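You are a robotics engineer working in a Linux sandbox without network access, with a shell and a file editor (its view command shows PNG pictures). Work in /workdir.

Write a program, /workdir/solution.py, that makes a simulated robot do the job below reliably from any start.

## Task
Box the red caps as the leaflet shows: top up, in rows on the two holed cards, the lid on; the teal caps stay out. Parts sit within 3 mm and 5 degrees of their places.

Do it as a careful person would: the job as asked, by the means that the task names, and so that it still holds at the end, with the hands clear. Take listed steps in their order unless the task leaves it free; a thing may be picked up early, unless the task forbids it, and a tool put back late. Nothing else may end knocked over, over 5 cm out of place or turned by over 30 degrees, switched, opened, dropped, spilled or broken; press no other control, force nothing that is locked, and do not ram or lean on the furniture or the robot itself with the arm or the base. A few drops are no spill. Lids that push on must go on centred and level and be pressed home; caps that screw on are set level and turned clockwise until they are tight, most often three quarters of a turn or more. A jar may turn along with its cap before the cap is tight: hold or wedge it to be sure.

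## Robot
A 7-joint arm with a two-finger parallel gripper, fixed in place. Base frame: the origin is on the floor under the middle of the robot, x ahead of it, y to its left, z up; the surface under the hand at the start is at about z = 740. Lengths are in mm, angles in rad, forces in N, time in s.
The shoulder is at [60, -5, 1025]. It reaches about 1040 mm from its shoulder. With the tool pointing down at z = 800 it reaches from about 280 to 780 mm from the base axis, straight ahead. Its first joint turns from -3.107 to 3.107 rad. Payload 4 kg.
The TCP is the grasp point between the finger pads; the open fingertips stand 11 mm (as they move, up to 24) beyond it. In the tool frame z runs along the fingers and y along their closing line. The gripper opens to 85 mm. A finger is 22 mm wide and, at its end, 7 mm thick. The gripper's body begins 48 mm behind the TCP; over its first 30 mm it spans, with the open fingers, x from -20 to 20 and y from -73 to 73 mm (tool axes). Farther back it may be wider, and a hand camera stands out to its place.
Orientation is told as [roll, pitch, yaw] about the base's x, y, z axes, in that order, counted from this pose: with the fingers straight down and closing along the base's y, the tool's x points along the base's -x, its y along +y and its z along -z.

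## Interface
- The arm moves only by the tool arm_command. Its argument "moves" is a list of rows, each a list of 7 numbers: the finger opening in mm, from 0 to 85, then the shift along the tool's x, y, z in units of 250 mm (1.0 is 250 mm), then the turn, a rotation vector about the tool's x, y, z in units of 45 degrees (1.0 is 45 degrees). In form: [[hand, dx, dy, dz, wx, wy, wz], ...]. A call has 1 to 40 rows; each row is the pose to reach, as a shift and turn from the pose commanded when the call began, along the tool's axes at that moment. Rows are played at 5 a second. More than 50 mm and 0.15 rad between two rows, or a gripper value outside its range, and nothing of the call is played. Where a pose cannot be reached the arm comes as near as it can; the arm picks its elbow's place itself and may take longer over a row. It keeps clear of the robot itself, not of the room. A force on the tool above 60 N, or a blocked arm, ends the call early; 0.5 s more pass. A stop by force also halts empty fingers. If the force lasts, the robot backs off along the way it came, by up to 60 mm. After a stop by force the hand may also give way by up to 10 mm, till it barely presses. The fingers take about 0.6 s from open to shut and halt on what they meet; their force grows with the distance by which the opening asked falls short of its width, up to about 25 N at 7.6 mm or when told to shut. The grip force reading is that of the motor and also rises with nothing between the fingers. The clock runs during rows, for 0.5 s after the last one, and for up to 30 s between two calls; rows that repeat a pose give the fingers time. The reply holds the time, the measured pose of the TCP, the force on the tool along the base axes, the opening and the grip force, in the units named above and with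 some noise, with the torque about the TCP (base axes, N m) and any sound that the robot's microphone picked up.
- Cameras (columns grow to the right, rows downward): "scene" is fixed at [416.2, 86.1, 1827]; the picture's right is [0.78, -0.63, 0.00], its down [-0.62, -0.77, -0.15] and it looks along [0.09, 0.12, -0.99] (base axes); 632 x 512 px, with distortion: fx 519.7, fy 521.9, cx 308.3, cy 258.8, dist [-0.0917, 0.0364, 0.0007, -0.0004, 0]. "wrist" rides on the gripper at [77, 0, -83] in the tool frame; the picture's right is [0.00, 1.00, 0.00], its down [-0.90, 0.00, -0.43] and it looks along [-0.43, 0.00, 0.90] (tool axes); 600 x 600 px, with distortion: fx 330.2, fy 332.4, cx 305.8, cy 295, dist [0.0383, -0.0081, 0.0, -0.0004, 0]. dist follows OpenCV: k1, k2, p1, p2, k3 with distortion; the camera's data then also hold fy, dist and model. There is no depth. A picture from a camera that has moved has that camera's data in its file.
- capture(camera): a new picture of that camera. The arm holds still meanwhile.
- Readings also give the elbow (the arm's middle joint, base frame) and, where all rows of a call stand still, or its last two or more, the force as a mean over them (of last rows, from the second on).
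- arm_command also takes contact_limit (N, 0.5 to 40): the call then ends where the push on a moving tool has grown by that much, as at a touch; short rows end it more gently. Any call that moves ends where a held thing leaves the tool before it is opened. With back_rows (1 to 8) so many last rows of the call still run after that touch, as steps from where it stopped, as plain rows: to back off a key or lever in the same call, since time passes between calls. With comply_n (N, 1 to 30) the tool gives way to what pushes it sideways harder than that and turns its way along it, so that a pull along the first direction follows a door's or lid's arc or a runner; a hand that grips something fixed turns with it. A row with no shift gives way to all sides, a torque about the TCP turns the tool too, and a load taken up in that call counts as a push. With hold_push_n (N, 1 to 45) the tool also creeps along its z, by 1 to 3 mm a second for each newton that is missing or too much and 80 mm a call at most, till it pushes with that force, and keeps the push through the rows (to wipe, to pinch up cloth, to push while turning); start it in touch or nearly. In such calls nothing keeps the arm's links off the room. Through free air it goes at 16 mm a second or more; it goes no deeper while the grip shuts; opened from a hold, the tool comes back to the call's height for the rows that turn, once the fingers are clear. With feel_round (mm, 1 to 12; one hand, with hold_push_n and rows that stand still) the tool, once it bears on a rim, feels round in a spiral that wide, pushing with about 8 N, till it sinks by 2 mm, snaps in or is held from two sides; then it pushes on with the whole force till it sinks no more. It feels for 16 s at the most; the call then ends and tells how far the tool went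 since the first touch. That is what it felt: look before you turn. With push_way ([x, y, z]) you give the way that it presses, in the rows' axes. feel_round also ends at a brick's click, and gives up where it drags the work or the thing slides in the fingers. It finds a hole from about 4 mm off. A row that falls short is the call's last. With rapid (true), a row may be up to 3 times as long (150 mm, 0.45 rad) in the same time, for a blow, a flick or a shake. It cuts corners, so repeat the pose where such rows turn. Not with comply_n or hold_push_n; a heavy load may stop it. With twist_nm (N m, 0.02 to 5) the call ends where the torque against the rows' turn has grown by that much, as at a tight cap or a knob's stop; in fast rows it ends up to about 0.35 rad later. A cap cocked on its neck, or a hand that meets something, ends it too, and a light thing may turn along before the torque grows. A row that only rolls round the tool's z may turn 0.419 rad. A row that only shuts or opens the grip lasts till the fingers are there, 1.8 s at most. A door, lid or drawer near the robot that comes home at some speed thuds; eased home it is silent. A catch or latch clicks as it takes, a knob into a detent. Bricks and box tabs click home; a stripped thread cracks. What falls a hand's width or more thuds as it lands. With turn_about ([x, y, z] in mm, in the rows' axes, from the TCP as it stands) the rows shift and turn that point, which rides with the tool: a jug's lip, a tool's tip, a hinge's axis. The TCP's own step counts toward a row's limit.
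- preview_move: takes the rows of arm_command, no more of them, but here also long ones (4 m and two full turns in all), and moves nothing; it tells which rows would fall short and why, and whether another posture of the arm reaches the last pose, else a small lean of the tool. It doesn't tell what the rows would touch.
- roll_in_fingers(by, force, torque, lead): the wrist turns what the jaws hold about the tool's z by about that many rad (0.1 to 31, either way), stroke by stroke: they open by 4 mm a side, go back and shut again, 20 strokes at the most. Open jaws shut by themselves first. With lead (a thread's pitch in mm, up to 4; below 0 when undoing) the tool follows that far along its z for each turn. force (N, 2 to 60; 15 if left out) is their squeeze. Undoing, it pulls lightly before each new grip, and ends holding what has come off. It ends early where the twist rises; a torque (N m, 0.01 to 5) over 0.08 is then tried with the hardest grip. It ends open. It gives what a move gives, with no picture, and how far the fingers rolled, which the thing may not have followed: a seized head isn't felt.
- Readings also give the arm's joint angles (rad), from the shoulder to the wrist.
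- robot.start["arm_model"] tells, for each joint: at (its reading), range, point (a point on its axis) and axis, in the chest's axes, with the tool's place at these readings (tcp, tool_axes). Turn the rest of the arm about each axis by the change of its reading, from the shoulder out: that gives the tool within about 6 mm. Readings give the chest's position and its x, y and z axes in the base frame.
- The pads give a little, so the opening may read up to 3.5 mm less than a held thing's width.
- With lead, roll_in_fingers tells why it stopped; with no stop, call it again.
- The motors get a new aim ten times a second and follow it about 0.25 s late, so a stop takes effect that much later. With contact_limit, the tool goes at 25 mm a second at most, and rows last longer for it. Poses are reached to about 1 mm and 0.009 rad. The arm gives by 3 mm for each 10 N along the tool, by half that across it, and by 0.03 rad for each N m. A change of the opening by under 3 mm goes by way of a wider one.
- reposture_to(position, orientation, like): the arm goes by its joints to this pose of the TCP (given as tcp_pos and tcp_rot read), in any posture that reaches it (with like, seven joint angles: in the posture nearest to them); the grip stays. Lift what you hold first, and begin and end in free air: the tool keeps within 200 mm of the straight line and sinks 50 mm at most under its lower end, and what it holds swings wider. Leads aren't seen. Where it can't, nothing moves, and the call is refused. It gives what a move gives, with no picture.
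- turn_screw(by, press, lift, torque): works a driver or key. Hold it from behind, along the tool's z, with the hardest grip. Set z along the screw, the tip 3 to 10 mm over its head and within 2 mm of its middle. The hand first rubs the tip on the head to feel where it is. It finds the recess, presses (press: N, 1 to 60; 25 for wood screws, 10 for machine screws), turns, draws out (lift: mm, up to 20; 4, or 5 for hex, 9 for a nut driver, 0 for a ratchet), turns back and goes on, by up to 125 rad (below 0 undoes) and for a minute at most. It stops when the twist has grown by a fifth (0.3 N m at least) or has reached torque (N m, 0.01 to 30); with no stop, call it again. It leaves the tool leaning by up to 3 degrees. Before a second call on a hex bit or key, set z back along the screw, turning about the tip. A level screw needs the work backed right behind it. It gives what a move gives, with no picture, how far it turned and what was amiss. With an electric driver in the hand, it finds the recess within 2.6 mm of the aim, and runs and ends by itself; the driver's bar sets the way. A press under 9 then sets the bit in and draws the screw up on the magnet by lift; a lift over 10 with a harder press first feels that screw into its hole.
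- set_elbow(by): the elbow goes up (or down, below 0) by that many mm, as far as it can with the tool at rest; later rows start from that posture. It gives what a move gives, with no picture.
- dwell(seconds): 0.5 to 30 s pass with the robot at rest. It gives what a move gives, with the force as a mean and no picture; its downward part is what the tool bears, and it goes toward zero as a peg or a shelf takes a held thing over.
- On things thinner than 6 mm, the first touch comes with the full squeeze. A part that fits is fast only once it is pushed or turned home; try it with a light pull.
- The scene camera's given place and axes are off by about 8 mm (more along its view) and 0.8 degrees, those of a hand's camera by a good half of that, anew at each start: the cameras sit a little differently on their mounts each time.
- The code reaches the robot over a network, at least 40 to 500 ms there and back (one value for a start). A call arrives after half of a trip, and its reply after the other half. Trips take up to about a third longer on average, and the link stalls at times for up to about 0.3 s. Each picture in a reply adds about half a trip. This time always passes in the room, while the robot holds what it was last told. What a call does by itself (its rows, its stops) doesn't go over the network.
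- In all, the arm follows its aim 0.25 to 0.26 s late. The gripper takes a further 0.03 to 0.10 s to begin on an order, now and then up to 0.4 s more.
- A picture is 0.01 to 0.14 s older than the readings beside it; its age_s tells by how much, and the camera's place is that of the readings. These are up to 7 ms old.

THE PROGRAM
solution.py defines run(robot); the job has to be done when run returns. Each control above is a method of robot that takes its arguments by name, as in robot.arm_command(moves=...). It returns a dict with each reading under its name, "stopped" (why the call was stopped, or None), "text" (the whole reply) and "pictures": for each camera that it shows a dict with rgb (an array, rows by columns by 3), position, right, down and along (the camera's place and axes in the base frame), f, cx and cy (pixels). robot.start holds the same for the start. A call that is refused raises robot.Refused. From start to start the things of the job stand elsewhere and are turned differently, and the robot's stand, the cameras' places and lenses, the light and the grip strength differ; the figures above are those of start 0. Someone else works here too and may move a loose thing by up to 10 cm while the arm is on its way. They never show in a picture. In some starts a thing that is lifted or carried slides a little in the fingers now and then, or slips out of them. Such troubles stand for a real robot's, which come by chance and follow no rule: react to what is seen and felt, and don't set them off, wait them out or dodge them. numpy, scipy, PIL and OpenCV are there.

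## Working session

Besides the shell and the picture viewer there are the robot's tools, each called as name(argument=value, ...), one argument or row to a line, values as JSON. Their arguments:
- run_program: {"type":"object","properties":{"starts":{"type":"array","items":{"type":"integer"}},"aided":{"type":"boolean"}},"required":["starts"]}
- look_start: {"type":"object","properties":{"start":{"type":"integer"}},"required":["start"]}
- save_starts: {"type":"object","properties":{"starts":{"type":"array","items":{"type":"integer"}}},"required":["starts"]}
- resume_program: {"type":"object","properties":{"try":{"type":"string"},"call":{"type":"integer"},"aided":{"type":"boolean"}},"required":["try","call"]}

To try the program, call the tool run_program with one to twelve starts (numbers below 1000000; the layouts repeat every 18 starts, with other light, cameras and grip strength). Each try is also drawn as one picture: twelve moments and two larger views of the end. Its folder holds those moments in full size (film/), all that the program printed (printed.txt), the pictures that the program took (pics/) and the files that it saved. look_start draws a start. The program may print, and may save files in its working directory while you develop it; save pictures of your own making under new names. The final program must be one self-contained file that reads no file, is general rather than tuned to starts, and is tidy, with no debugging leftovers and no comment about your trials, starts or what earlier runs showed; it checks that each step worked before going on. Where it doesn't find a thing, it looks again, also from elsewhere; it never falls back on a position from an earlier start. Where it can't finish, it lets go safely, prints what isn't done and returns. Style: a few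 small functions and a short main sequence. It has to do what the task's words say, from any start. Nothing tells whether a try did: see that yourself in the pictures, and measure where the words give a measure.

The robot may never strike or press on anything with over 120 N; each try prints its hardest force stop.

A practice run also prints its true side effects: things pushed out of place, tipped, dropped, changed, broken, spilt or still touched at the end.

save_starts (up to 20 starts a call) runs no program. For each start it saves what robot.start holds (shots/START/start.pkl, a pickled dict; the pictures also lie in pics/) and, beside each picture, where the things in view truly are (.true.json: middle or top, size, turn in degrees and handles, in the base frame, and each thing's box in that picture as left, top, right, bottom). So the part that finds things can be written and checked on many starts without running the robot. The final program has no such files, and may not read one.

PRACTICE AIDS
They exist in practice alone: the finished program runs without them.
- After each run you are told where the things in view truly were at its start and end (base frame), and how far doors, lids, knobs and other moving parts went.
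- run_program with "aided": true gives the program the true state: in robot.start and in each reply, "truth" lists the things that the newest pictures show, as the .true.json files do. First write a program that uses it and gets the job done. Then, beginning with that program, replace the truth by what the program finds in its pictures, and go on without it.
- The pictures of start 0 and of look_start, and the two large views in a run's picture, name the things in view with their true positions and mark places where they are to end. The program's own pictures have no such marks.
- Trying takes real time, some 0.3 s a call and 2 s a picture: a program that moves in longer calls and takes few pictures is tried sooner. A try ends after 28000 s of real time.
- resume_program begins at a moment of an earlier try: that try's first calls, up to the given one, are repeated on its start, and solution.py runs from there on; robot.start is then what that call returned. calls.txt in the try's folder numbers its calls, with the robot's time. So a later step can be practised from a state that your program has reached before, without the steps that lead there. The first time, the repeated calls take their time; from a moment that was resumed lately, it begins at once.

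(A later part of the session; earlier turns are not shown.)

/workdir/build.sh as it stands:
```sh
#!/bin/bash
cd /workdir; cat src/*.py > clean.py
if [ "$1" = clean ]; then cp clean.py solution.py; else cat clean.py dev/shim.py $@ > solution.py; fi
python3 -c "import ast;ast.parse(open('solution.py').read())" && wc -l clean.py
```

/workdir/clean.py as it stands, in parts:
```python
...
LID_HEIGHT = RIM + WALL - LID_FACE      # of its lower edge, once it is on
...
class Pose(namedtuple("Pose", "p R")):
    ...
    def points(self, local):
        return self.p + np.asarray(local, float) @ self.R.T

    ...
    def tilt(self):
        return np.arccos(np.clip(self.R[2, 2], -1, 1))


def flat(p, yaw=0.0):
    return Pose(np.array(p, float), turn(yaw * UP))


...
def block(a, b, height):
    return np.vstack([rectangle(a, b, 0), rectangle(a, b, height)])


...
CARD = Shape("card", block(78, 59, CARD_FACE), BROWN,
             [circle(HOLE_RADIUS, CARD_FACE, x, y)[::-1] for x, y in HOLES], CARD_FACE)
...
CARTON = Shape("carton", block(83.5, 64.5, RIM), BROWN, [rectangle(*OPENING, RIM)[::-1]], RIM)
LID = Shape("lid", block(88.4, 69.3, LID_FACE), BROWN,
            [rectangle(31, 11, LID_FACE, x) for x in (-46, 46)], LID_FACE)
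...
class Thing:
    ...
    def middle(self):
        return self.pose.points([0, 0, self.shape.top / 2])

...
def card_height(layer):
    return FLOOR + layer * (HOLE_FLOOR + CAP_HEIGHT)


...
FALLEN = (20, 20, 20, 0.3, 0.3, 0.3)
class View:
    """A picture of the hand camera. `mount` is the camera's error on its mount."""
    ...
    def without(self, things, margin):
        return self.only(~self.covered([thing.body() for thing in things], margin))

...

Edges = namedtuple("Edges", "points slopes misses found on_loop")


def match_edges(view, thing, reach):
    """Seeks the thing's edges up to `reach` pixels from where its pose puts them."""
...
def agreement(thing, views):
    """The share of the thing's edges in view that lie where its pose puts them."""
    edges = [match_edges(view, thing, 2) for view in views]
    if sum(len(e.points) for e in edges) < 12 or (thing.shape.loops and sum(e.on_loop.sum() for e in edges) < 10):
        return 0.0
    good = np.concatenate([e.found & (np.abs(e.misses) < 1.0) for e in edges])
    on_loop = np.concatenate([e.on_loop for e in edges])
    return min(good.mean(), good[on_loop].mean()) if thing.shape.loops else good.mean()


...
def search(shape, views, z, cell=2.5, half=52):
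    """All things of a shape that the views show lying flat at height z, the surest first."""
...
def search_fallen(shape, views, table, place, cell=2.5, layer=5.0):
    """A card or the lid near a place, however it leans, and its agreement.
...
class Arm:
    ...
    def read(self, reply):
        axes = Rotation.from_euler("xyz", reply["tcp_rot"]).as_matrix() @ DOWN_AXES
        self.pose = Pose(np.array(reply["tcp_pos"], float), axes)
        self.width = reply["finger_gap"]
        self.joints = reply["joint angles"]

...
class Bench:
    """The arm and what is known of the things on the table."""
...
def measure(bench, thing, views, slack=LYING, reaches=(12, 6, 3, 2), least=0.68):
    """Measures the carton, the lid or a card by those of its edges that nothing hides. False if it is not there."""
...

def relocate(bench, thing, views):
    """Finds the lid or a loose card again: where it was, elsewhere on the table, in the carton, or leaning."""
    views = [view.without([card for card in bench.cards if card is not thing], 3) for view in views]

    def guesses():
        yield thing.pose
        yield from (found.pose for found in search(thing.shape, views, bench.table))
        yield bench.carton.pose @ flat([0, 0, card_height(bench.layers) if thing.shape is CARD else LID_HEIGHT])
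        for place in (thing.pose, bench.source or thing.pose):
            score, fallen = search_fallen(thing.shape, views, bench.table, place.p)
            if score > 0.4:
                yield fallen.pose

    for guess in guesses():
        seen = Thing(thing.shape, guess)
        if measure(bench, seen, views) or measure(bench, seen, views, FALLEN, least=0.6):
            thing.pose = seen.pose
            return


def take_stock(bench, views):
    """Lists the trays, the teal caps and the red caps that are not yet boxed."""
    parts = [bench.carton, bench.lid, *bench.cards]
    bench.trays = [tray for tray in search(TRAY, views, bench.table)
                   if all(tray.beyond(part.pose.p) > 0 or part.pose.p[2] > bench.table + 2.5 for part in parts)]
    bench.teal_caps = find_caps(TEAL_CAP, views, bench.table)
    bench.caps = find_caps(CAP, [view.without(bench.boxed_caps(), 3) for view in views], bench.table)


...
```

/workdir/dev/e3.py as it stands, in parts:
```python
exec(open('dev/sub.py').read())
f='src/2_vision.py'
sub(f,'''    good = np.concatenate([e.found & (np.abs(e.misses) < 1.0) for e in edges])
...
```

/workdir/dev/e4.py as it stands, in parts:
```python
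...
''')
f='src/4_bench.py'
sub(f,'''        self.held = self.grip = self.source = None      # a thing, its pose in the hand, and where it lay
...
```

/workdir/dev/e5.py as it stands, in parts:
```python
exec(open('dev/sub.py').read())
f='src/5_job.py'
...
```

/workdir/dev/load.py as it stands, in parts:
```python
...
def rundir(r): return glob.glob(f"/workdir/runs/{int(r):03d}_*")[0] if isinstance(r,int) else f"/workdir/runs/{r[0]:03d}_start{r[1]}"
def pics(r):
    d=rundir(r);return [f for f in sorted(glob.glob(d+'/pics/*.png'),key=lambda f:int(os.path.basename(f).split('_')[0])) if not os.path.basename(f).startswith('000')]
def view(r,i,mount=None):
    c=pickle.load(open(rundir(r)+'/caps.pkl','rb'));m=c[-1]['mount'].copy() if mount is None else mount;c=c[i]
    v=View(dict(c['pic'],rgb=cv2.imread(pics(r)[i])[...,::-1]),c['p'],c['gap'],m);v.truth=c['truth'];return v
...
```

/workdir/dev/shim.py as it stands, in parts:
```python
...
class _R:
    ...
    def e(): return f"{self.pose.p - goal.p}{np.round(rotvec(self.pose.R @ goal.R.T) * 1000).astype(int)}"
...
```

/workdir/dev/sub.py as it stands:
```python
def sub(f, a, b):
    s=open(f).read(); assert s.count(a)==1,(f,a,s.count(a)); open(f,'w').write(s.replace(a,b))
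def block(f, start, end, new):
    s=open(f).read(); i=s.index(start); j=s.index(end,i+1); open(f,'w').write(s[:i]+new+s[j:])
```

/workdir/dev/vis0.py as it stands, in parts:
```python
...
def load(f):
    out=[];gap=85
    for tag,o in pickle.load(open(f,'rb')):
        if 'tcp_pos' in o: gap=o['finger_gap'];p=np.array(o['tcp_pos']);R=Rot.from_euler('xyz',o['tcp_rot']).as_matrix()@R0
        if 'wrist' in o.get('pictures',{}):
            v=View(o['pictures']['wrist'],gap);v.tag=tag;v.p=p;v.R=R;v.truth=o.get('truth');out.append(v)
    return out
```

```bash
cd /workdir; for s in 0 1 2 3 4 5 7 10 15; do echo == $s; python3 - <<E
import re,numpy as np
out=[]
for l in open('runs/014_start$s/dbg.txt'):
    if 'DROP' in l: out.append('| '+l.split()[3][0]+l.split()[-1])
    if 'put_down at' in l: out.append('P')
    if 'TOPS' in l and l.count(';')>=8:
        a=np.array([tuple(map(float,m)) for m in re.findall(r'\(([-\d.]+),([-\d.]+);([\d.]+)\)',l)]);out.append(f"{np.hypot(a[:,0],a[:,1]).max():.1f}")
print(*out)
E
done; grep -c "DROP card" runs/014_start1/dbg.txt; grep -A8 "DROP card" runs/014_start1/dbg.txt | cut -c1-160
```

```text
== 0
1.0 | c62 P 1.2 | c48 P 1.0 | c123 P 1.1 | c100 P 1.1 P P P 1.1 | l50 P 1.1 | l50 P 1.2 | l50 P 1.2 | l50 P 1.3
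== 1
0.9 | c59 P P 0.9 | l52 P 0.9 | l48 P 0.8 | l48 P 0.9 | l72 P 0.9
== 2
1.3 1.5 | c68 P 1.5 | c116 P 1.3 | c77 P 1.4 | c87 P 1.3 P 1.4 | l48 P 1.3 | l48 P 1.4 | l48 P 1.5 | l48 P 1.3
== 3
1.3 | c60 P 1.2 | c123 P 1.3 | c123 P 1.3 | c111 P 1.6 1.3 P 1.1 | l52 P 1.2 | l48 P 0.8 | l85 P 0.8 | l48 P 0.9
== 4
0.8 | c105 P 0.8 | c48 P 1.6 | c48 P 1.5 | c48 P 1.6 P P P 1.4 | l53 P 1.4 | l116 P 1.1 | l48 P 0.8 | l48 P 0.9
== 5
1.4 | c51 P 1.4 | c104 P 1.4 | c78 P 1.3 | c109 P 1.3 P P 1.1 | l76 P 1.2 | l48 P 1.2 | l46 P 1.2 | l17 P 1.2
== 7
1.2 | c75 P 1.3 | c48 P 1.3 | c107 P 1.3 | c48 P 1.3 P P P P 1.1 1.1 | l48 P 1.2 | l48 P 1.2 | l21 P 1.8 | l48 P 1.8
== 10
1.5 | c82 P 1.7 | c100 P 1.6 | c82 P 1.5 | c118 P 1.6 P P P 1.9 | l52 P 1.9 | l33 P 1.8 | l67 P 1.8 | l48 P 1.7
== 15
1.1 | c72 P 1.0 | c78 P 1.1 | c48 P 1.1 | c48 P 1.3 1.2 P P P P 1.3 | l51 P 1.3 | l130 P 1.3 | l129 P 1.3 | l48 P 1.2
1
[231 398s] DROP card row 17 of 20 off 59
[234 405s]   pic 38 [557.4  59.4 844.8] q [ 0.3  0.5  0.2  2.  -0.2  0.3  0.1]
[234 405s] refit carton True ag 1.00 [622.5  62.8 739.8] r[  0.    0.  -87.4] true [622.0, 63.0, 767.0] 93.0 tilt 0
[234 405s] measure_grip card ag 0.89 [-9.7  0.  51.2] r[-136.7    0.2  -89.7]
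[241 415s]   settle 0.6 5 [-0.2 -0.6  0. ][ 1 -5  6] > [-0.3 -0.5  0.3][ 1 -5 -3]
[242 416s]   settle 0.6 0 [ 0.  -0.5 -0.6][ 1 -5 -3] > [ 0.  -0.5 -0.6][ 1 -5 -3]
[243 418s]   STOP stopped in row 6: the force on the tool changed by as much as was aske [594.9, 61.8, 811.2] F [0.6, 0.6, 0.3] gap 4.0
[243 418s] set_down True err [ 0.4 -0.  -0.8] card
[249 428s]   pic 39 [622.9  52.6 877.4] q [-0.3  0.9 -0.8  1.3  0.7  1.2  1.1]
```

```bash
cd /workdir; cat > dev/e6.py <<'E'
exec(open('dev/sub.py').read())
f='src/4_bench.py'
block(f,'def relocate(bench, thing','def take_stock(','''def relocate(bench, thing, views):
    """Finds the lid or a loose card again: lying on the table or in its place, or else leaning."""
    views = [view.without([card for card in bench.cards if card is not thing], 3) for view in views]
    goal = bench.carton.pose @ flat([0, 0, card_height(bench.layers) if thing.shape is CARD else LID_HEIGHT])
    for guess in [thing.pose, *(found.pose for found in search(thing.shape, views, bench.table)), goal]:
        seen = Thing(thing.shape, guess)
        if guess.tilt() < 0.03 and measure(bench, seen, views):
            thing.pose = seen.pose
            return
    fallen = [search_fallen(thing.shape, views, bench.table, place.p) for place in (thing.pose, bench.source or goal)]
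    guesses = [Thing(thing.shape, pose) for pose in (thing.pose, goal)] + [seen for score, seen in fallen if score > 0.4]
    leaning = [seen for seen in guesses if measure(bench, seen, views, FALLEN, least=0.6)]
    if leaning:
        thing.pose = max(leaning, key=lambda seen: sum(match_edges(view, seen, 2).good.sum() for view in views)).pose


''')
f='src/2_vision.py'
sub(f,'''Edges = namedtuple("Edges", "points slopes misses found on_loop")
''','''class Edges(namedtuple("Edges", "points slopes misses found on_loop")):
    @property
    def good(self):
        return self.found & (np.abs(self.misses) < 1.0)
''')
sub(f,"np.concatenate([e.found & (np.abs(e.misses) < 1.0) for e in edges])","np.concatenate([e.good for e in edges])")
sub('src/4_bench.py','''    guesses = [Thing(thing.shape, pose) for pose in (thing.pose, goal)] + [seen for score, seen in fallen if score > 0.4]
''','''    guesses = [Thing(thing.shape, thing.pose), Thing(thing.shape, goal), *(seen for _, seen in fallen if seen)]
''')
E
python3 dev/e6.py; ./build.sh; awk 'length>120' clean.py; cat > dev/t6.py <<'E'
exec(open('/workdir/dev/load.py').read())
import re
from multiprocessing import Pool
def cases(r,s):
    i=None;out=[];pend=None;layers=0;src=None;pose={}
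    for l in open(f'runs/{r:03d}_start{s}/dbg.txt'):
        m=re.search(r'  pic (\d+)',l)
        if m: i=int(m.group(1))
        if 'lay_card done' in l: layers+=1
        m=re.search(r'close_on True (card|lid) at \[(.*?)\]',l)
        if m and float(m.group(2).split()[2])<743: src=np.array(m.group(2).split(),float)
        m=re.search(r'Trouble\(\'a (card|lid) slipped',l)
        if m: pend=m.group(1);first=i+1;start=None
        m=re.search(r'refit carton True ag \S+ \[(.*?)\] r\[(.*?)\]',l)
        if m: cp=flat(np.array(m.group(1).split(),float),np.radians(float(m.group(2).split()[2])))
        m=re.search(r'refit (card|lid) \w+ ag \S+ \[(.*?)\] r\[(.*?)\]',l)
        if m and pend==m.group(1) and start is None: start=Pose(np.array(m.group(2).split(),float),Rotation.from_euler('xyz',np.array(m.group(3).split(),float),degrees=True).as_matrix())
        if 'look_again caps' in l and pend: out.append((r,s,pend,first,i,layers,src,cp,start));pend=None
    return out
def one(a):
    r,s,name,first,last,layers,src,cp,start=a
    c=pickle.load(open(rundir((r,s))+'/caps.pkl','rb'));P=pics((r,s))
    views=[View(dict(c[i]['pic'],rgb=cv2.imread(P[i])[...,::-1]),c[i]['p'],c[i]['gap'],c[-1]['mount']) for i in range(first,last+1)]
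    b=Bench.__new__(Bench);b.table=740;b.carton=Thing(CARTON,cp);b.held=None;b.layers=layers;b.source=flat(src)
    t=Thing(CARD if name=='card' else LID,start);b.cards=[t] if name=='card' else []
    t0=time.time();relocate(b,t,views)
    tr=[x for i in range(first,last+1) for x in c[i]['truth'] if name in x['name']]
    mid=t.pose.points([0,0,12 if name=='card' else 20])
    x=min(tr,key=lambda x:np.linalg.norm(x['centre']-mid))
    return f"{s} {name} pic {first} err {np.linalg.norm(x['centre']-mid):.0f} tilt {np.degrees(t.pose.tilt()):.0f}/{x['tilt']} z {t.pose.p[2]-740:.0f} {time.time()-t0:.0f}s"
if __name__=='__main__':
    A=[a for s in map(int,sys.argv[2:]) for a in cases(int(sys.argv[1]),s)]
    for o in Pool(2).imap(one,A): print(o,flush=True)
E
OMP_NUM_THREADS=1 timeout 560 python3 dev/t6.py 14 16 0 4
```

```text
1323 clean.py
16 card pic 38 err 1 tilt 17/17 z 50 64s
0 card pic 38 err 1 tilt 0/0 z 55 55s
0 card pic 50 err 1 tilt 22/22 z 50 61s
0 card pic 62 err 2 tilt 18/18 z 29 47s
0 card pic 74 err 1 tilt 22/22 z 37 50smultiprocessing.pool.RemoteTraceback: 
"""
Traceback (most recent call last):
  File "/workdir/dev/t6.py", line 29, in one
    x=min(tr,key=lambda x:np.linalg.norm(x['centre']-mid))
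ValueError: min() iterable argument is empty
"""

The above exception was the direct cause of the following exception:

Traceback (most recent call last):
  File "/workdir/dev/t6.py", line 33, in <module>
    for o in Pool(2).imap(one,A): print(o,flush=True)
             ~~~~~~~~~~~~^^^^^^^
ValueError: min() iterable argument is empty
```

```bash
cd /workdir; python3 - <<'E'
s=open('dev/t6.py').read()
s=s.replace("    x=min(tr,","    if not tr: return f'{s} {name} pic {first} no truth; got {t.middle()} tilt {np.degrees(t.pose.tilt()):.0f}'+' was '+next(l for l in open(f'runs/{r:03d}_start{s}/dbg.txt').read().split(f'pic {last} ')[1].split(chr(10)) if l.startswith('    '+name))[:50]\n    x=min(tr,")
open('dev/t6.py','w').write(s)
E
OMP_NUM_THREADS=1 python3 dev/t6.py 14 0 2 4 5 10 15 > v/t6.txt 2>&1; cat v/t6.txt
```

```text
Still running in the background as job /tmp/bash_jobs.1000/fd0a375d1469 (pid 6421).
```

```bash
cd /workdir; cat v/t6.txt
```

```text
0 card pic 38 err 1 tilt 0/0 z 55 51s
0 card pic 50 err 1 tilt 22/22 z 50 51s
0 card pic 62 err 2 tilt 18/18 z 29 43s
0 card pic 74 err 1 tilt 22/22 z 37 43s
0 lid pic 116 no truth; got [489.31 194.37 776.78] tilt 24 was     lid mid [489.3 194.4 776.8] tilt 24 axis -178 
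0 lid pic 128 no truth; got [499.32 196.7  779.87] tilt 26 was     lid mid [499.3 196.7 779.9] tilt 26 axis -178 
0 lid pic 140 no truth; got [533.91 197.06 791.56] tilt 11 was     lid mid [533.9 197.1 791.6] tilt 11 axis -178 
0 lid pic 152 no truth; got [491.28 188.38 779.9 ] tilt 24 was     lid mid [491.3 188.4 779.9] tilt 24 axis -174 
2 card pic 49 err 1 tilt 35/35 z 34 43s
2 card pic 61 err 1 tilt 20/20 z 33 42s
2 card pic 73 err 1 tilt 28/28 z 34 45s
2 card pic 85 err 1 tilt 24/24 z 30 47s
2 lid pic 125 no truth; got [506.65 178.51 789.99] tilt 12 was     lid mid [506.7 178.5 790. ] tilt 12 axis 179 y
2 lid pic 137 no truth; got [530.63 176.79 801.14] tilt 11 was     lid mid [530.6 176.8 801.1] tilt 11 axis -148 
2 lid pic 149 no truth; got [540.2  180.25 794.02] tilt 8 was     lid mid [540.2 180.3 794. ] tilt 8 axis 179 ya
2 lid pic 161 no truth; got [507.71 179.56 790.17] tilt 12 was     lid mid [507.7 179.6 790.2] tilt 12 axis 179 y
4 card pic 38 err 1 tilt 19/19 z 42 49s
4 card pic 50 err 1 tilt 22/22 z 50 50s
4 card pic 62 err 1 tilt 0/0 z 54 6s
4 card pic 74 err 1 tilt 0/0 z 54 6s
4 lid pic 116 no truth; got [509.75 275.68 797.12] tilt 13 was     lid mid [509.7 275.7 797.1] tilt 13 axis 152 y
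4 lid pic 128 no truth; got [470.54 283.65 778.24] tilt 25 was     lid mid [470.5 283.6 778.2] tilt 25 axis 168 y
4 lid pic 140 no truth; got [517.35 274.06 790.74] tilt 11 was     lid mid [517.4 274.1 790.7] tilt 11 axis 177 y
4 lid pic 152 no truth; got [481.36 275.39 777.7 ] tilt 25 was     lid mid [481.4 275.4 777.7] tilt 25 axis 176 y
5 card pic 38 err 0 tilt 0/0 z 54 51s
5 card pic 50 err 1 tilt 21/21 z 36 51s
5 card pic 60 err 1 tilt 21/22 z 36 49s
5 card pic 72 err 1 tilt 27/27 z 30 45s
5 card pic 84 err 1 tilt 21/21 z 33 51s
5 lid pic 125 no truth; got [679.63 130.76 776.47] tilt 24 was     lid mid [679.6 130.8 776.5] tilt 24 axis 3 yaw
5 lid pic 137 no truth; got [508.59 106.32 790.34] tilt 11 was     lid mid [508.6 106.3 790.3] tilt 11 axis 179 y
5 lid pic 149 no truth; got [662.01 130.46 776.55] tilt 24 was     lid mid [662.  130.5 776.5] tilt 24 axis 14 ya
5 lid pic 161 no truth; got [596.17 122.71 799.04] tilt 12 was     lid mid [596.2 122.7 799. ] tilt 12 axis 31 ya
10 card pic 38 err 1 tilt 31/31 z 35 43s
10 card pic 50 err 1 tilt 20/20 z 35 41s
10 card pic 62 err 1 tilt 22/22 z 32 42s
10 card pic 74 err 1 tilt 15/15 z 37 43s
10 lid pic 116 no truth; got [569.76 170.36 786.53] tilt 26 was     lid mid [569.8 170.4 786.5] tilt 26 axis -71 y
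10 lid pic 128 no truth; got [510.81 253.74 803.87] tilt 0 was     lid mid [510.8 253.7 803.9] tilt 0 axis -145 y
10 lid pic 140 no truth; got [458.39 321.87 781.99] tilt 22 was     lid mid [458.4 321.9 782. ] tilt 22 axis 127 y
10 lid pic 152 no truth; got [534.33 224.57 800.74] tilt 11 was     lid mid [534.3 224.6 800.7] tilt 11 axis -118 
15 card pic 38 err 1 tilt 26/27 z 33 44s
15 card pic 50 err 1 tilt 31/31 z 30 41s
15 card pic 62 err 0 tilt 0/0 z 54 6s
15 card pic 74 err 1 tilt 21/21 z 48 50s
15 lid pic 128 no truth; got [503.9   66.26 795.03] tilt 13 was     lid mid [503.9  66.3 795. ] tilt 13 axis -63 y
15 lid pic 140 no truth; got [411.4  -22.9  777.98] tilt 18 was     lid mid [411.4 -22.9 778. ] tilt 18 axis -104 
15 lid pic 152 no truth; got [413.04 -23.83 777.66] tilt 18 was     lid mid [413.  -23.8 777.7] tilt 18 axis -104 
15 lid pic 164 no truth; got [426.52  29.48 776.41] tilt 24 was     lid mid [426.5  29.5 776.4] tilt 24 axis -104 
```

```bash
cd /workdir; ./build.sh clean; python3 - <<'E'
import ast,re
s=open('solution.py').read();t=ast.parse(s)
names=[n.name for n in ast.walk(t) if isinstance(n,(ast.FunctionDef,ast.ClassDef))]+[x.id for n in t.body if isinstance(n,ast.Assign) for tt in n.targets for x in ast.walk(tt) if isinstance(x,ast.Name)]
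print('unused',[n for n in names if len(re.findall(r'\b'+n+r'\b',s))<2])
print('longest',sorted([(n.end_lineno-n.lineno+1,n.name) for n in ast.walk(t) if isinstance(n,ast.FunctionDef)])[-6:])
print([l for l in s.split('\n') if re.search(r'open\(|truth|pickle|dbg|trial|start \d',l)])
import builtins
defined=set(names)|set(dir(builtins))|{a.asname or a.name for n in t.body if isinstance(n,(ast.Import,ast.ImportFrom)) for a in n.names}
loc={x.id for x in ast.walk(t) if isinstance(x,ast.Name) and isinstance(x.ctx,ast.Store)}|{x.arg for x in ast.walk(t) if isinstance(x,ast.arg)}|{x.name for x in ast.walk(t) if isinstance(x,ast.ExceptHandler)}
print('undefined',{x.id for x in ast.walk(t) if isinstance(x,ast.Name)}-defined-loc)
E
sed -n '/^def lay_card/,$p' src/5_job.py
```

```text
1323 clean.py
unused ['__matmul__']
longest [(20, 'travel'), (21, 'search'), (26, 'survey'), (27, 'match_edges'), (30, 'fit'), (35, 'search_fallen')]
[]
undefined set()
def lay_card(bench):
    """Lays a card on the carton's floor or on the first layer of caps."""
    if not bench.held:
        take_by_fin(bench, min(bench.cards, key=lambda card: apart(card.pose.p, bench.carton.pose.p)))
    card, height = bench.held, card_height(bench.layers)
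    bring_to_carton(bench, height)
    let_go(bench, 14)
    seen = measure(bench, card, [view_from_above(bench)], (3, 3, 2, 0.02, 0.02, 0.03), (5, 3, 2))
    if not seen or misplaced(bench, card, height) > 1.6:
        raise Trouble("a card does not lie in its place")
    pose = bench.carton.pose.inverse() @ card.pose
    bench.card, bench.filled, bench.full = pose @ flat([0, 0, 0], np.pi * (pose.R[0, 0] < 0)), [], False
    bench.cards.remove(card)
    bench.layers += 1


def hole_view(bench, hole, heading):
    """A picture of a hole past the held cap, with the carton and the card measured in it."""
    ahead = turn(heading * UP)[:, 0]
    place = bench.carton.pose.points([*hole, RIM + 54])
    place -= ahead * max(ahead @ (place - bench.carton.pose.p) + 10, 0)
    view = view_of_carton(bench, Pose(place, hand_axes(heading)))
    card = Thing(CARD, bench.carton.pose @ bench.card)
    measure(bench, card, [view], (1, 1, 0.01, 1e-4, 1e-4, 0.005), (5, 3, 2), least=0.6)
    bench.card = bench.carton.pose.inverse() @ card.pose
    return view


def seat_cap(bench, hole):
    """Stands a cap in a hole of the upper card."""
    if not bench.held:
        take_cap(bench)
    cap, heading = bench.held, row_heading(bench)
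    for _ in range(3):
        measure_grip(bench, hole_view(bench, hole, heading))
        on_card = bench.card.points([*hole, 0])
        place = bench.carton.pose.points(on_card + np.clip([*hole, 0] - on_card, -1.5, 1.5) / 3)
        place[2] = bench.table + card_height(bench.layers - 1) + HOLE_FLOOR
        if set_down(bench, Pose(place - hand_axes(heading) @ bench.grip.p, hand_axes(heading))):
            let_go(bench, 2 * CAP_RADIUS + 4)
            bench.caps.remove(cap)
            bench.filled.append(hole)
            return
    raise Trouble("a cap does not go into its hole")


def stands_in(bench, hole, views):
    """Whether a cap stands top up in its place in a hole of the upper card."""
    top = Thing(CAP_TOP, bench.cap_in(hole).pose)
    seen = refit(top, views, LEVEL, (6, 3, 2), least=0.55)
    return seen and not hollow(top, views) and apart(bench.carton.pose.inverse().points(top.pose.p), hole) < 2.5


def check_caps(bench):
    """Makes sure of the caps on the upper card, in doubt from more sides. Any not in its place is loose again."""
    views = [view_from_above(bench)]
    wrong = [hole for hole in bench.filled if not stands_in(bench, hole, views)]
    if wrong:
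        views = views_of_carton(bench)
        relocate_carton(bench, views)
        wrong = [hole for hole in wrong if not stands_in(bench, hole, views)]
    if wrong:
        bench.filled = [hole for hole in bench.filled if hole not in wrong]
        raise Trouble("a cap does not stand in its place")


def uncover(bench):
    """Takes a card or the lid that has fallen on the carton off it again."""
    for thing in [*bench.cards, bench.lid]:
        if thing.pose.p[2] > bench.table + RIM / 3:
            take_by_fin(bench, thing)
            put_down(bench)


def fill_card(bench):
    """Fills the far row, then the near one, each from the camera's end so that the next hole shows."""
    if bench.filled and not bench.held:
        uncover(bench)
        check_caps(bench)
    forward = np.cos(row_heading(bench) - bearing(bench.carton.pose.R[:, 0])) > 0
    for hole in sorted(HOLES, key=lambda hole: (-hole[1], -hole[0] if forward else hole[0])):
        if hole not in bench.filled:
            seat_cap(bench, hole)
            check_caps(bench)
    bench.full = True


def close_lid(bench):
    """Puts the lid on and presses it home."""
    if not bench.held:
        take_by_fin(bench, bench.lid)
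    bring_to_carton(bench, LID_HEIGHT)
    bench.arm.feel(-5 * UP, force=10, step=1)
    let_go(bench, 18)
    view = bench.look_from(camera_pose(rim_of(bench.carton), row_heading(bench), 0.0, 200, -0.2))
    seen = measure(bench, bench.lid, [view], (5, 5, 5, 0.05, 0.05, 0.05))
    if not seen or misplaced(bench, bench.lid, LID_HEIGHT) > 2.8:
        raise Trouble("the lid does not sit in its place")
    bench.closed = True


def recover(bench, trouble):
    """Gets ready for another try. What the hand holds stays in it if only the carton has moved."""
    if bench.held and isinstance(trouble, CartonGone):
        if relocate_carton(bench, views_of(bench, rim_of(bench.carton), 330, -0.55, ((1.4, 0), (0, 0), (-1.4, 0)))):
            return
    if bench.held:
        put_down(bench)
    bench.full = False
    look_again(bench)


def next_step(bench):
    if bench.layers and not bench.full:
        fill_card(bench)
    elif bench.layers < 2:
        lay_card(bench)
    else:
        close_lid(bench)


def pack(bench):
    """Goes through the steps. After each trouble it looks again and takes up what is still to do."""
    trouble = None
    while not bench.closed:
        try:
            if trouble:
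                recover(bench, trouble)
                trouble = None
            next_step(bench)
        except (Trouble, bench.arm.robot.Refused) as error:
            trouble = error
            bench.troubles += 1
            print(f"Trouble: {trouble}.")
            if bench.troubles > MOST_TROUBLES:
                raise


def withdraw(bench):
    """Sets down whatever the hand still holds and takes the hand away from the work."""
    arm = bench.arm
    with suppress(Trouble, arm.robot.Refused):
        if bench.held:
            put_down(bench)
    if bench.held:
        arm.feel((bench.table - arm.pose.p[2]) * UP, force=3)
        arm.grip(arm.width + 9)
    arm.move(arm.aim.lifted_to(bench.table + 220), step=25)


def run(robot):
    bench = Bench(robot)
    try:
        survey(bench)
        pack(bench)
        print("Done: both cards and all 16 red caps are in the carton, and the lid is on.")
    except (Trouble, robot.Refused) as trouble:
        boxed = 8 * max(bench.layers - 1, 0) + len(bench.filled)
        print(f"Not done: {trouble}. {bench.layers} of 2 cards and {boxed} of 16 caps are in; the lid is not on.")
    withdraw(bench)
```

run_program(
  starts=[36,37,38,39,40,41,42,43,44,45,46,47],
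)

```text
start 36: the program ran to its end; ended at 876 s after 517 calls; force stops 0; side effects: none; picture: runs/015_start36/film.png
truly, at the start (base frame, mm): cap carton middle [578.0, 199.0, 767.0], turned -88.0 degrees; holed card middle [753.0, 420.0, 752.0], turned -90.0 degrees; drained cap middle [406.0, 285.0, 750.0], turned -3.0 degrees; drained cap middle [454.0, 145.0, 750.0], turned -42.0 degrees; drained cap middle [643.0, 440.0, 754.0], turned -115.0 degrees; drained cap middle [377.0, 349.0, 750.0], turned -172.0 degrees; drained cap middle [377.0, 475.0, 750.0], turned -73.0 degrees; drained cap middle [636.0, 561.0, 750.0], turned -30.0 degrees; drained cap middle [519.0, 506.0, 750.0], turned 137.0 degrees; drained cap middle [874.0, 419.0, 750.0], turned -174.0 degrees; holed card middle [747.0, 0.0, 752.0], turned -91.0 degrees; drained cap middle [617.0, -101.0, 754.0], turned 48.0 degrees; drained cap middle [375.0, -50.0, 750.0], turned -12.0 degrees; drained cap middle [453.0, -1.0, 750.0], turned -119.0 degrees; drained cap middle [379.0, 112.0, 750.0], turned 16.0 degrees; drained cap middle [411.0, -160.0, 750.0], turned 179.0 degrees
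truly, at the end (base frame, mm): cap carton middle [579.0, 199.0, 767.0], turned -88.0 degrees; carton lid middle [581.0, 200.0, 798.0], turned -88.0 degrees; drained cap middle [574.0, 342.0, 754.0], turned 110.0 degrees; drained cap middle [522.0, -35.0, 754.0], turned -50.0 degrees; draining tray middle [575.0, -35.0, 746.0], turned -90.0 degrees; draining tray middle [575.0, 395.0, 746.0], turned -90.0 degrees; cap packing leaflet middle [942.0, 132.0, 873.0], turned -90.0 degrees
Done: both cards and all 16 red caps are in the carton, and the lid is on.

start 37: the program ran to its end; ended at 837 s after 540 calls; force stops 0; side effects: none; picture: runs/015_start37/film.png
truly, at the start (base frame, mm): cap carton middle [621.0, 63.0, 767.0], turned 94.0 degrees; holed card middle [800.0, 268.0, 752.0], turned -94.0 degrees; drained cap middle [561.0, 265.0, 754.0], turned -91.0 degrees; drained cap middle [734.0, 467.0, 750.0], turned 39.0 degrees; drained cap middle [476.0, -2.0, 750.0], turned -33.0 degrees; drained cap middle [402.0, 113.0, 750.0], turned 133.0 degrees; drained cap middle [408.0, 221.0, 750.0], turned 49.0 degrees; drained cap middle [679.0, 298.0, 754.0], turned -121.0 degrees; drained cap middle [612.0, 483.0, 750.0], turned -39.0 degrees; drained cap middle [347.0, 237.0, 750.0], turned 42.0 degrees; holed card middle [798.0, -121.0, 752.0], turned -90.0 degrees; drained cap middle [477.0, 136.0, 750.0], turned -40.0 degrees; drained cap middle [516.0, -224.0, 750.0], turned -159.0 degrees; drained cap middle [363.0, -103.0, 750.0], turned 69.0 degrees; drained cap middle [639.0, -280.0, 750.0], turned -47.0 degrees; drained cap middle [455.0, -216.0, 750.0], turned 166.0 degrees
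truly, at the end (base frame, mm): cap carton middle [620.0, 62.0, 767.0], turned 92.0 degrees; carton lid middle [621.0, 62.0, 798.0], turned -88.0 degrees; drained cap middle [572.0, -135.0, 754.0], turned -50.0 degrees; draining tray middle [625.0, -135.0, 746.0], turned -90.0 degrees; drained cap middle [624.0, 242.0, 754.0], turned 110.0 degrees; draining tray middle [625.0, 295.0, 746.0], turned -90.0 degrees; cap packing leaflet middle [982.0, 86.0, 873.0], turned -90.0 degrees
Done: both cards and all 16 red caps are in the carton, and the lid is on.

start 38: the program ran to its end; ended at 757 s after 451 calls; force stops 0; side effects: none; picture: runs/015_start38/film.png
truly, at the start (base frame, mm): cap carton middle [555.0, 179.0, 767.0], turned -91.0 degrees; holed card middle [760.0, 400.0, 752.0], turned -90.0 degrees; drained cap middle [398.0, 399.0, 750.0], turned -10.0 degrees; drained cap middle [475.0, 459.0, 750.0], turned 162.0 degrees; drained cap middle [538.0, 519.0, 750.0], turned -34.0 degrees; drained cap middle [563.0, 424.0, 754.0], turned -110.0 degrees; drained cap middle [439.0, 169.0, 750.0], turned -158.0 degrees; drained cap middle [409.0, 345.0, 750.0], turned 3.0 degrees; drained cap middle [637.0, 389.0, 754.0], turned -171.0 degrees; drained cap middle [634.0, 339.0, 754.0], turned -131.0 degrees; holed card middle [757.0, -35.0, 752.0], turned -88.0 degrees; drained cap middle [430.0, 56.0, 750.0], turned 60.0 degrees; drained cap middle [354.0, 41.0, 750.0], turned 57.0 degrees; drained cap middle [431.0, -138.0, 750.0], turned -154.0 degrees; drained cap middle [642.0, -99.0, 754.0], turned 1.0 degrees; drained cap middle [445.0, -65.0, 750.0], turned 2.0 degrees
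truly, at the end (base frame, mm): cap carton middle [556.0, 179.0, 767.0], turned -91.0 degrees; carton lid middle [556.0, 179.0, 798.0], turned -91.0 degrees; drained cap middle [526.0, -31.0, 754.0], turned -49.0 degrees; draining tray middle [579.0, -30.0, 746.0], turned -89.0 degrees; draining tray middle [583.0, 392.0, 746.0], turned -91.0 degrees; cap packing leaflet middle [934.0, 180.0, 873.0], turned -90.0 degrees
Done: both cards and all 16 red caps are in the carton, and the lid is on.

start 39: the program ran to its end; ended at 789 s after 448 calls; force stops 0; side effects: none; picture: runs/015_start39/film.png
truly, at the start (base frame, mm): cap carton middle [622.0, 60.0, 767.0], turned -92.0 degrees; holed card middle [812.0, 289.0, 752.0], turned -89.0 degrees; drained cap middle [749.0, 440.0, 750.0], turned 96.0 degrees; drained cap middle [606.0, 309.0, 754.0], turned -29.0 degrees; drained cap middle [573.0, 245.0, 754.0], turned -10.0 degrees; drained cap middle [444.0, 237.0, 750.0], turned 149.0 degrees; drained cap middle [501.0, 289.0, 750.0], turned 59.0 degrees; drained cap middle [677.0, 304.0, 754.0], turned -99.0 degrees; drained cap middle [465.0, 140.0, 750.0], turned -104.0 degrees; drained cap middle [489.0, 359.0, 750.0], turned 89.0 degrees; holed card middle [801.0, -109.0, 752.0], turned -83.0 degrees; drained cap middle [422.0, -91.0, 750.0], turned 0.0 degrees; drained cap middle [459.0, -15.0, 750.0], turned 52.0 degrees; drained cap middle [460.0, 89.0, 750.0], turned 91.0 degrees; drained cap middle [671.0, -283.0, 750.0], turned 93.0 degrees; drained cap middle [664.0, -202.0, 754.0], turned -57.0 degrees
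truly, at the end (base frame, mm): cap carton middle [623.0, 60.0, 767.0], turned -92.0 degrees; carton lid middle [623.0, 60.0, 798.0], turned -92.0 degrees; draining tray middle [625.0, -135.0, 746.0], turned -90.0 degrees; drained cap middle [624.0, 242.0, 754.0], turned 110.0 degrees; draining tray middle [625.0, 295.0, 746.0], turned -90.0 degrees; cap packing leaflet middle [990.0, 96.0, 873.0], turned -91.0 degrees
Done: both cards and all 16 red caps are in the carton, and the lid is on.

start 40: the program ran to its end; ended at 894 s after 544 calls; force stops 0; side effects: none; picture: runs/015_start40/film.png
truly, at the start (base frame, mm): cap carton middle [567.0, 263.0, 767.0], turned -93.0 degrees; holed card middle [780.0, 528.0, 752.0], turned -73.0 degrees; drained cap middle [378.0, 511.0, 750.0], turned -174.0 degrees; drained cap middle [489.0, 638.0, 750.0], turned -88.0 degrees; drained cap middle [415.0, 586.0, 750.0], turned -42.0 degrees; drained cap middle [581.0, 644.0, 750.0], turned -64.0 degrees; drained cap middle [379.0, 339.0, 750.0], turned 158.0 degrees; drained cap middle [442.0, 307.0, 750.0], turned -50.0 degrees; drained cap middle [549.0, 497.0, 754.0], turned 127.0 degrees; drained cap middle [554.0, 556.0, 754.0], turned -85.0 degrees; holed card middle [757.0, 83.0, 752.0], turned -92.0 degrees; drained cap middle [459.0, 208.0, 750.0], turned -143.0 degrees; drained cap middle [582.0, 90.0, 754.0], turned -141.0 degrees; drained cap middle [388.0, -42.0, 750.0], turned -173.0 degrees; drained cap middle [629.0, -91.0, 750.0], turned -155.0 degrees; drained cap middle [643.0, 78.0, 754.0], turned -54.0 degrees
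truly, at the end (base frame, mm): carton lid middle [569.0, 265.0, 798.0], turned -93.0 degrees; draining tray middle [575.0, 65.0, 746.0], turned -90.0 degrees; drained cap middle [574.0, 442.0, 754.0], turned 110.0 degrees; draining tray middle [575.0, 495.0, 746.0], turned -90.0 degrees; cap packing leaflet middle [938.0, 198.0, 873.0], turned -89.0 degrees
Done: both cards and all 16 red caps are in the carton, and the lid is on.

start 41: the program ran to its end; ended at 889 s after 531 calls; force stops 0; side effects: none; picture: runs/015_start41/film.png
truly, at the start (base frame, mm): cap carton middle [557.0, 107.0, 767.0], turned -91.0 degrees; holed card middle [752.0, 339.0, 752.0], turned -85.0 degrees; drained cap middle [628.0, 310.0, 754.0], turned 110.0 degrees; drained cap middle [582.0, 464.0, 750.0], turned 7.0 degrees; drained cap middle [581.0, 374.0, 754.0], turned -132.0 degrees; drained cap middle [510.0, 401.0, 754.0], turned 18.0 degrees; drained cap middle [365.0, 283.0, 750.0], turned 139.0 degrees; drained cap middle [665.0, 515.0, 750.0], turned -9.0 degrees; drained cap middle [412.0, 457.0, 750.0], turned 107.0 degrees; drained cap middle [377.0, 366.0, 750.0], turned 87.0 degrees; holed card middle [777.0, -204.0, 752.0], turned 180.0 degrees; drained cap middle [590.0, -231.0, 750.0], turned 150.0 degrees; drained cap middle [428.0, -130.0, 750.0], turned -147.0 degrees; drained cap middle [401.0, 201.0, 750.0], turned -164.0 degrees; drained cap middle [780.0, -53.0, 750.0], turned -11.0 degrees; drained cap middle [636.0, -38.0, 754.0], turned -82.0 degrees
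truly, at the end (base frame, mm): carton lid middle [558.0, 107.0, 798.0], turned -91.0 degrees; drained cap middle [522.0, -85.0, 754.0], turned -50.0 degrees; draining tray middle [575.0, -85.0, 746.0], turned -90.0 degrees; drained cap middle [574.0, 292.0, 754.0], turned 110.0 degrees; draining tray middle [575.0, 345.0, 746.0], turned -90.0 degrees; cap packing leaflet middle [934.0, 130.0, 873.0], turned -90.0 degrees
Done: both cards and all 16 red caps are in the carton, and the lid is on.

start 42: the program ran to its end; ended at 830 s after 515 calls; force stops 0; side effects: none; picture: runs/015_start42/film.png
truly, at the start (base frame, mm): cap carton middle [574.0, 119.0, 767.0], turned -95.0 degrees; holed card middle [748.0, 338.0, 752.0], turned -88.0 degrees; drained cap middle [372.0, 378.0, 750.0], turned -41.0 degrees; drained cap middle [588.0, 403.0, 754.0], turned -24.0 degrees; drained cap middle [523.0, 276.0, 754.0], turned -166.0 degrees; drained cap middle [766.0, 466.0, 750.0], turned -52.0 degrees; drained cap middle [577.0, 347.0, 754.0], turned 70.0 degrees; drained cap middle [365.0, 293.0, 750.0], turned -59.0 degrees; drained cap middle [701.0, 465.0, 750.0], turned 170.0 degrees; drained cap middle [422.0, 469.0, 750.0], turned 1.0 degrees; holed card middle [757.0, -85.0, 752.0], turned -88.0 degrees; drained cap middle [430.0, 269.0, 750.0], turned 26.0 degrees; drained cap middle [695.0, -219.0, 750.0], turned -92.0 degrees; drained cap middle [462.0, -223.0, 750.0], turned 46.0 degrees; drained cap middle [431.0, -136.0, 750.0], turned 41.0 degrees; drained cap middle [433.0, 195.0, 750.0], turned -44.0 degrees
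truly, at the end (base frame, mm): cap carton middle [572.0, 121.0, 767.0], turned -95.0 degrees; carton lid middle [572.0, 120.0, 798.0], turned -94.0 degrees; drained cap middle [522.0, -85.0, 754.0], turned -50.0 degrees; draining tray middle [575.0, -85.0, 746.0], turned -90.0 degrees; drained cap middle [574.0, 292.0, 754.0], turned 110.0 degrees; draining tray middle [575.0, 345.0, 746.0], turned -90.0 degrees; cap packing leaflet middle [934.0, 130.0, 873.0], turned -90.0 degrees
Done: both cards and all 16 red caps are in the carton, and the lid is on.

start 43: the program ran to its end; ended at 976 s after 529 calls; force stops 0; side effects: none; picture: runs/015_start43/film.png
truly, at the start (base frame, mm): cap carton middle [573.0, 190.0, 767.0], turned -93.0 degrees; holed card middle [756.0, 390.0, 752.0], turned -91.0 degrees; drained cap middle [471.0, 332.0, 750.0], turned 75.0 degrees; drained cap middle [563.0, 561.0, 750.0], turned -29.0 degrees; drained cap middle [367.0, 284.0, 750.0], turned -99.0 degrees; drained cap middle [567.0, 409.0, 754.0], turned 59.0 degrees; drained cap middle [641.0, 438.0, 754.0], turned 127.0 degrees; drained cap middle [683.0, 526.0, 750.0], turned 4.0 degrees; drained cap middle [619.0, 505.0, 750.0], turned 14.0 degrees; drained cap middle [656.0, 362.0, 754.0], turned 167.0 degrees; holed card middle [747.0, -59.0, 752.0], turned -96.0 degrees; drained cap middle [425.0, 320.0, 750.0], turned 120.0 degrees; drained cap middle [657.0, -212.0, 750.0], turned 165.0 degrees; drained cap middle [578.0, -172.0, 750.0], turned 12.0 degrees; drained cap middle [356.0, 38.0, 750.0], turned 168.0 degrees; drained cap middle [428.0, 94.0, 750.0], turned -70.0 degrees
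truly, at the end (base frame, mm): cap carton middle [575.0, 189.0, 767.0], turned -93.0 degrees; carton lid middle [575.0, 189.0, 798.0], turned -93.0 degrees; drained cap middle [584.0, 336.0, 754.0], turned 109.0 degrees; drained cap middle [522.0, -35.0, 754.0], turned -50.0 degrees; draining tray middle [575.0, -35.0, 746.0], turned -90.0 degrees; draining tray middle [586.0, 389.0, 746.0], turned -91.0 degrees; cap packing leaflet middle [934.0, 180.0, 873.0], turned -90.0 degrees
Done: both cards and all 16 red caps are in the carton, and the lid is on.

start 44: the program ran to its end; ended at 850 s after 498 calls; force stops 0; side effects: none; picture: runs/015_start44/film.png
truly, at the start (base frame, mm): cap carton middle [566.0, -108.0, 767.0], turned -92.0 degrees; holed card middle [766.0, 102.0, 752.0], turned -91.0 degrees; drained cap middle [536.0, 133.0, 754.0], turned -90.0 degrees; drained cap middle [652.0, 134.0, 754.0], turned -79.0 degrees; drained cap middle [781.0, 225.0, 750.0], turned 45.0 degrees; drained cap middle [383.0, 81.0, 750.0], turned -12.0 degrees; drained cap middle [357.0, 18.0, 750.0], turned 22.0 degrees; drained cap middle [453.0, 187.0, 750.0], turned 16.0 degrees; drained cap middle [653.0, 65.0, 754.0], turned 176.0 degrees; drained cap middle [328.0, -79.0, 750.0], turned -143.0 degrees; holed card middle [756.0, -310.0, 752.0], turned -88.0 degrees; drained cap middle [383.0, -145.0, 750.0], turned -41.0 degrees; drained cap middle [462.0, -475.0, 750.0], turned 178.0 degrees; drained cap middle [664.0, -469.0, 750.0], turned -90.0 degrees; drained cap middle [635.0, -311.0, 754.0], turned -71.0 degrees; drained cap middle [562.0, -461.0, 750.0], turned -109.0 degrees
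truly, at the end (base frame, mm): carton lid middle [566.0, -109.0, 798.0], turned -92.0 degrees; drained cap middle [585.0, 29.0, 754.0], turned 110.0 degrees; draining tray middle [586.0, 82.0, 746.0], turned -90.0 degrees; drained cap middle [529.0, -319.0, 754.0], turned -53.0 degrees; draining tray middle [582.0, -321.0, 746.0], turned -93.0 degrees; cap packing leaflet middle [943.0, -125.0, 873.0], turned -90.0 degrees
Done: both cards and all 16 red caps are in the carton, and the lid is on.

start 45: the program ran to its end; ended at 936 s after 487 calls; force stops 0; side effects: none; picture: runs/015_start45/film.png
truly, at the start (base frame, mm): cap carton middle [575.0, 87.0, 767.0], turned -90.0 degrees; holed card middle [749.0, 292.0, 752.0], turned -88.0 degrees; drained cap middle [620.0, 306.0, 754.0], turned -171.0 degrees; drained cap middle [537.0, 294.0, 754.0], turned -20.0 degrees; drained cap middle [377.0, 286.0, 750.0], turned -67.0 degrees; drained cap middle [740.0, 425.0, 750.0], turned 169.0 degrees; drained cap middle [485.0, 407.0, 750.0], turned 116.0 degrees; drained cap middle [351.0, 138.0, 750.0], turned 133.0 degrees; drained cap middle [512.0, 472.0, 750.0], turned 19.0 degrees; drained cap middle [612.0, 359.0, 754.0], turned 75.0 degrees; holed card middle [757.0, -135.0, 752.0], turned -88.0 degrees; drained cap middle [365.0, -22.0, 750.0], turned 10.0 degrees; drained cap middle [410.0, -205.0, 750.0], turned 25.0 degrees; drained cap middle [645.0, -148.0, 754.0], turned -105.0 degrees; drained cap middle [474.0, -259.0, 750.0], turned 153.0 degrees; drained cap middle [455.0, 165.0, 750.0], turned 89.0 degrees
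truly, at the end (base frame, mm): cap carton middle [574.0, 86.0, 767.0], turned -90.0 degrees; carton lid middle [574.0, 87.0, 798.0], turned -90.0 degrees; drained cap middle [574.0, 242.0, 754.0], turned 110.0 degrees; drained cap middle [527.0, -133.0, 754.0], turned -48.0 degrees; draining tray middle [580.0, -132.0, 746.0], turned -88.0 degrees; draining tray middle [575.0, 295.0, 746.0], turned -90.0 degrees; cap packing leaflet middle [938.0, 95.0, 873.0], turned -89.0 degrees
Done: both cards and all 16 red caps are in the carton, and the lid is on.

start 46: the program ran to its end; ended at 980 s after 517 calls; force stops 0; side effects: none; picture: runs/015_start46/film.png
truly, at the start (base frame, mm): cap carton middle [552.0, 252.0, 767.0], turned 6.0 degrees; holed card middle [753.0, 454.0, 752.0], turned -100.0 degrees; drained cap middle [628.0, 583.0, 750.0], turned -145.0 degrees; drained cap middle [355.0, 425.0, 750.0], turned -156.0 degrees; drained cap middle [391.0, 488.0, 750.0], turned -177.0 degrees; drained cap middle [574.0, 448.0, 754.0], turned -14.0 degrees; drained cap middle [761.0, 583.0, 750.0], turned 93.0 degrees; drained cap middle [441.0, 573.0, 750.0], turned -107.0 degrees; drained cap middle [644.0, 418.0, 754.0], turned -30.0 degrees; drained cap middle [335.0, 360.0, 750.0], turned -100.0 degrees; holed card middle [742.0, -9.0, 752.0], turned -88.0 degrees; drained cap middle [606.0, -128.0, 750.0], turned 36.0 degrees; drained cap middle [639.0, 126.0, 750.0], turned 31.0 degrees; drained cap middle [389.0, 312.0, 750.0], turned -145.0 degrees; drained cap middle [514.0, 71.0, 754.0], turned -101.0 degrees; drained cap middle [392.0, 220.0, 750.0], turned -135.0 degrees
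truly, at the end (base frame, mm): carton lid middle [553.0, 253.0, 798.0], turned 6.0 degrees; drained cap middle [574.0, 392.0, 754.0], turned 110.0 degrees; draining tray middle [575.0, 445.0, 746.0], turned -90.0 degrees; drained cap middle [522.0, 15.0, 754.0], turned -50.0 degrees; draining tray middle [575.0, 15.0, 746.0], turned -90.0 degrees; cap packing leaflet middle [941.0, 227.0, 873.0], turned -89.0 degrees
Done: both cards and all 16 red caps are in the carton, and the lid is on.

start 47: the program ran to its end; ended at 904 s after 549 calls; force stops 0; side effects: none; picture: runs/015_start47/film.png
truly, at the start (base frame, mm): cap carton middle [571.0, 177.0, 767.0], turned -81.0 degrees; holed card middle [754.0, 393.0, 752.0], turned -90.0 degrees; drained cap middle [524.0, 446.0, 754.0], turned -90.0 degrees; drained cap middle [715.0, 557.0, 750.0], turned -104.0 degrees; drained cap middle [429.0, 140.0, 750.0], turned 71.0 degrees; drained cap middle [406.0, 544.0, 750.0], turned -27.0 degrees; drained cap middle [441.0, 421.0, 750.0], turned -144.0 degrees; drained cap middle [638.0, 442.0, 754.0], turned -16.0 degrees; drained cap middle [647.0, 534.0, 750.0], turned 169.0 degrees; drained cap middle [584.0, 424.0, 754.0], turned -169.0 degrees; holed card middle [757.0, -35.0, 752.0], turned -88.0 degrees; drained cap middle [454.0, 222.0, 750.0], turned 137.0 degrees; drained cap middle [406.0, 58.0, 750.0], turned 33.0 degrees; drained cap middle [576.0, 16.0, 754.0], turned 30.0 degrees; drained cap middle [386.0, -14.0, 750.0], turned 77.0 degrees; drained cap middle [544.0, -185.0, 750.0], turned -123.0 degrees
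truly, at the end (base frame, mm): carton lid middle [571.0, 177.0, 798.0], turned -81.0 degrees; drained cap middle [522.0, -35.0, 754.0], turned -50.0 degrees; drained cap middle [574.0, 342.0, 754.0], turned 110.0 degrees; draining tray middle [575.0, -35.0, 746.0], turned -90.0 degrees; draining tray middle [575.0, 395.0, 746.0], turned -90.0 degrees; cap packing leaflet middle [934.0, 180.0, 873.0], turned -90.0 degrees
Done: both cards and all 16 red caps are in the carton, and the lid is on.
```

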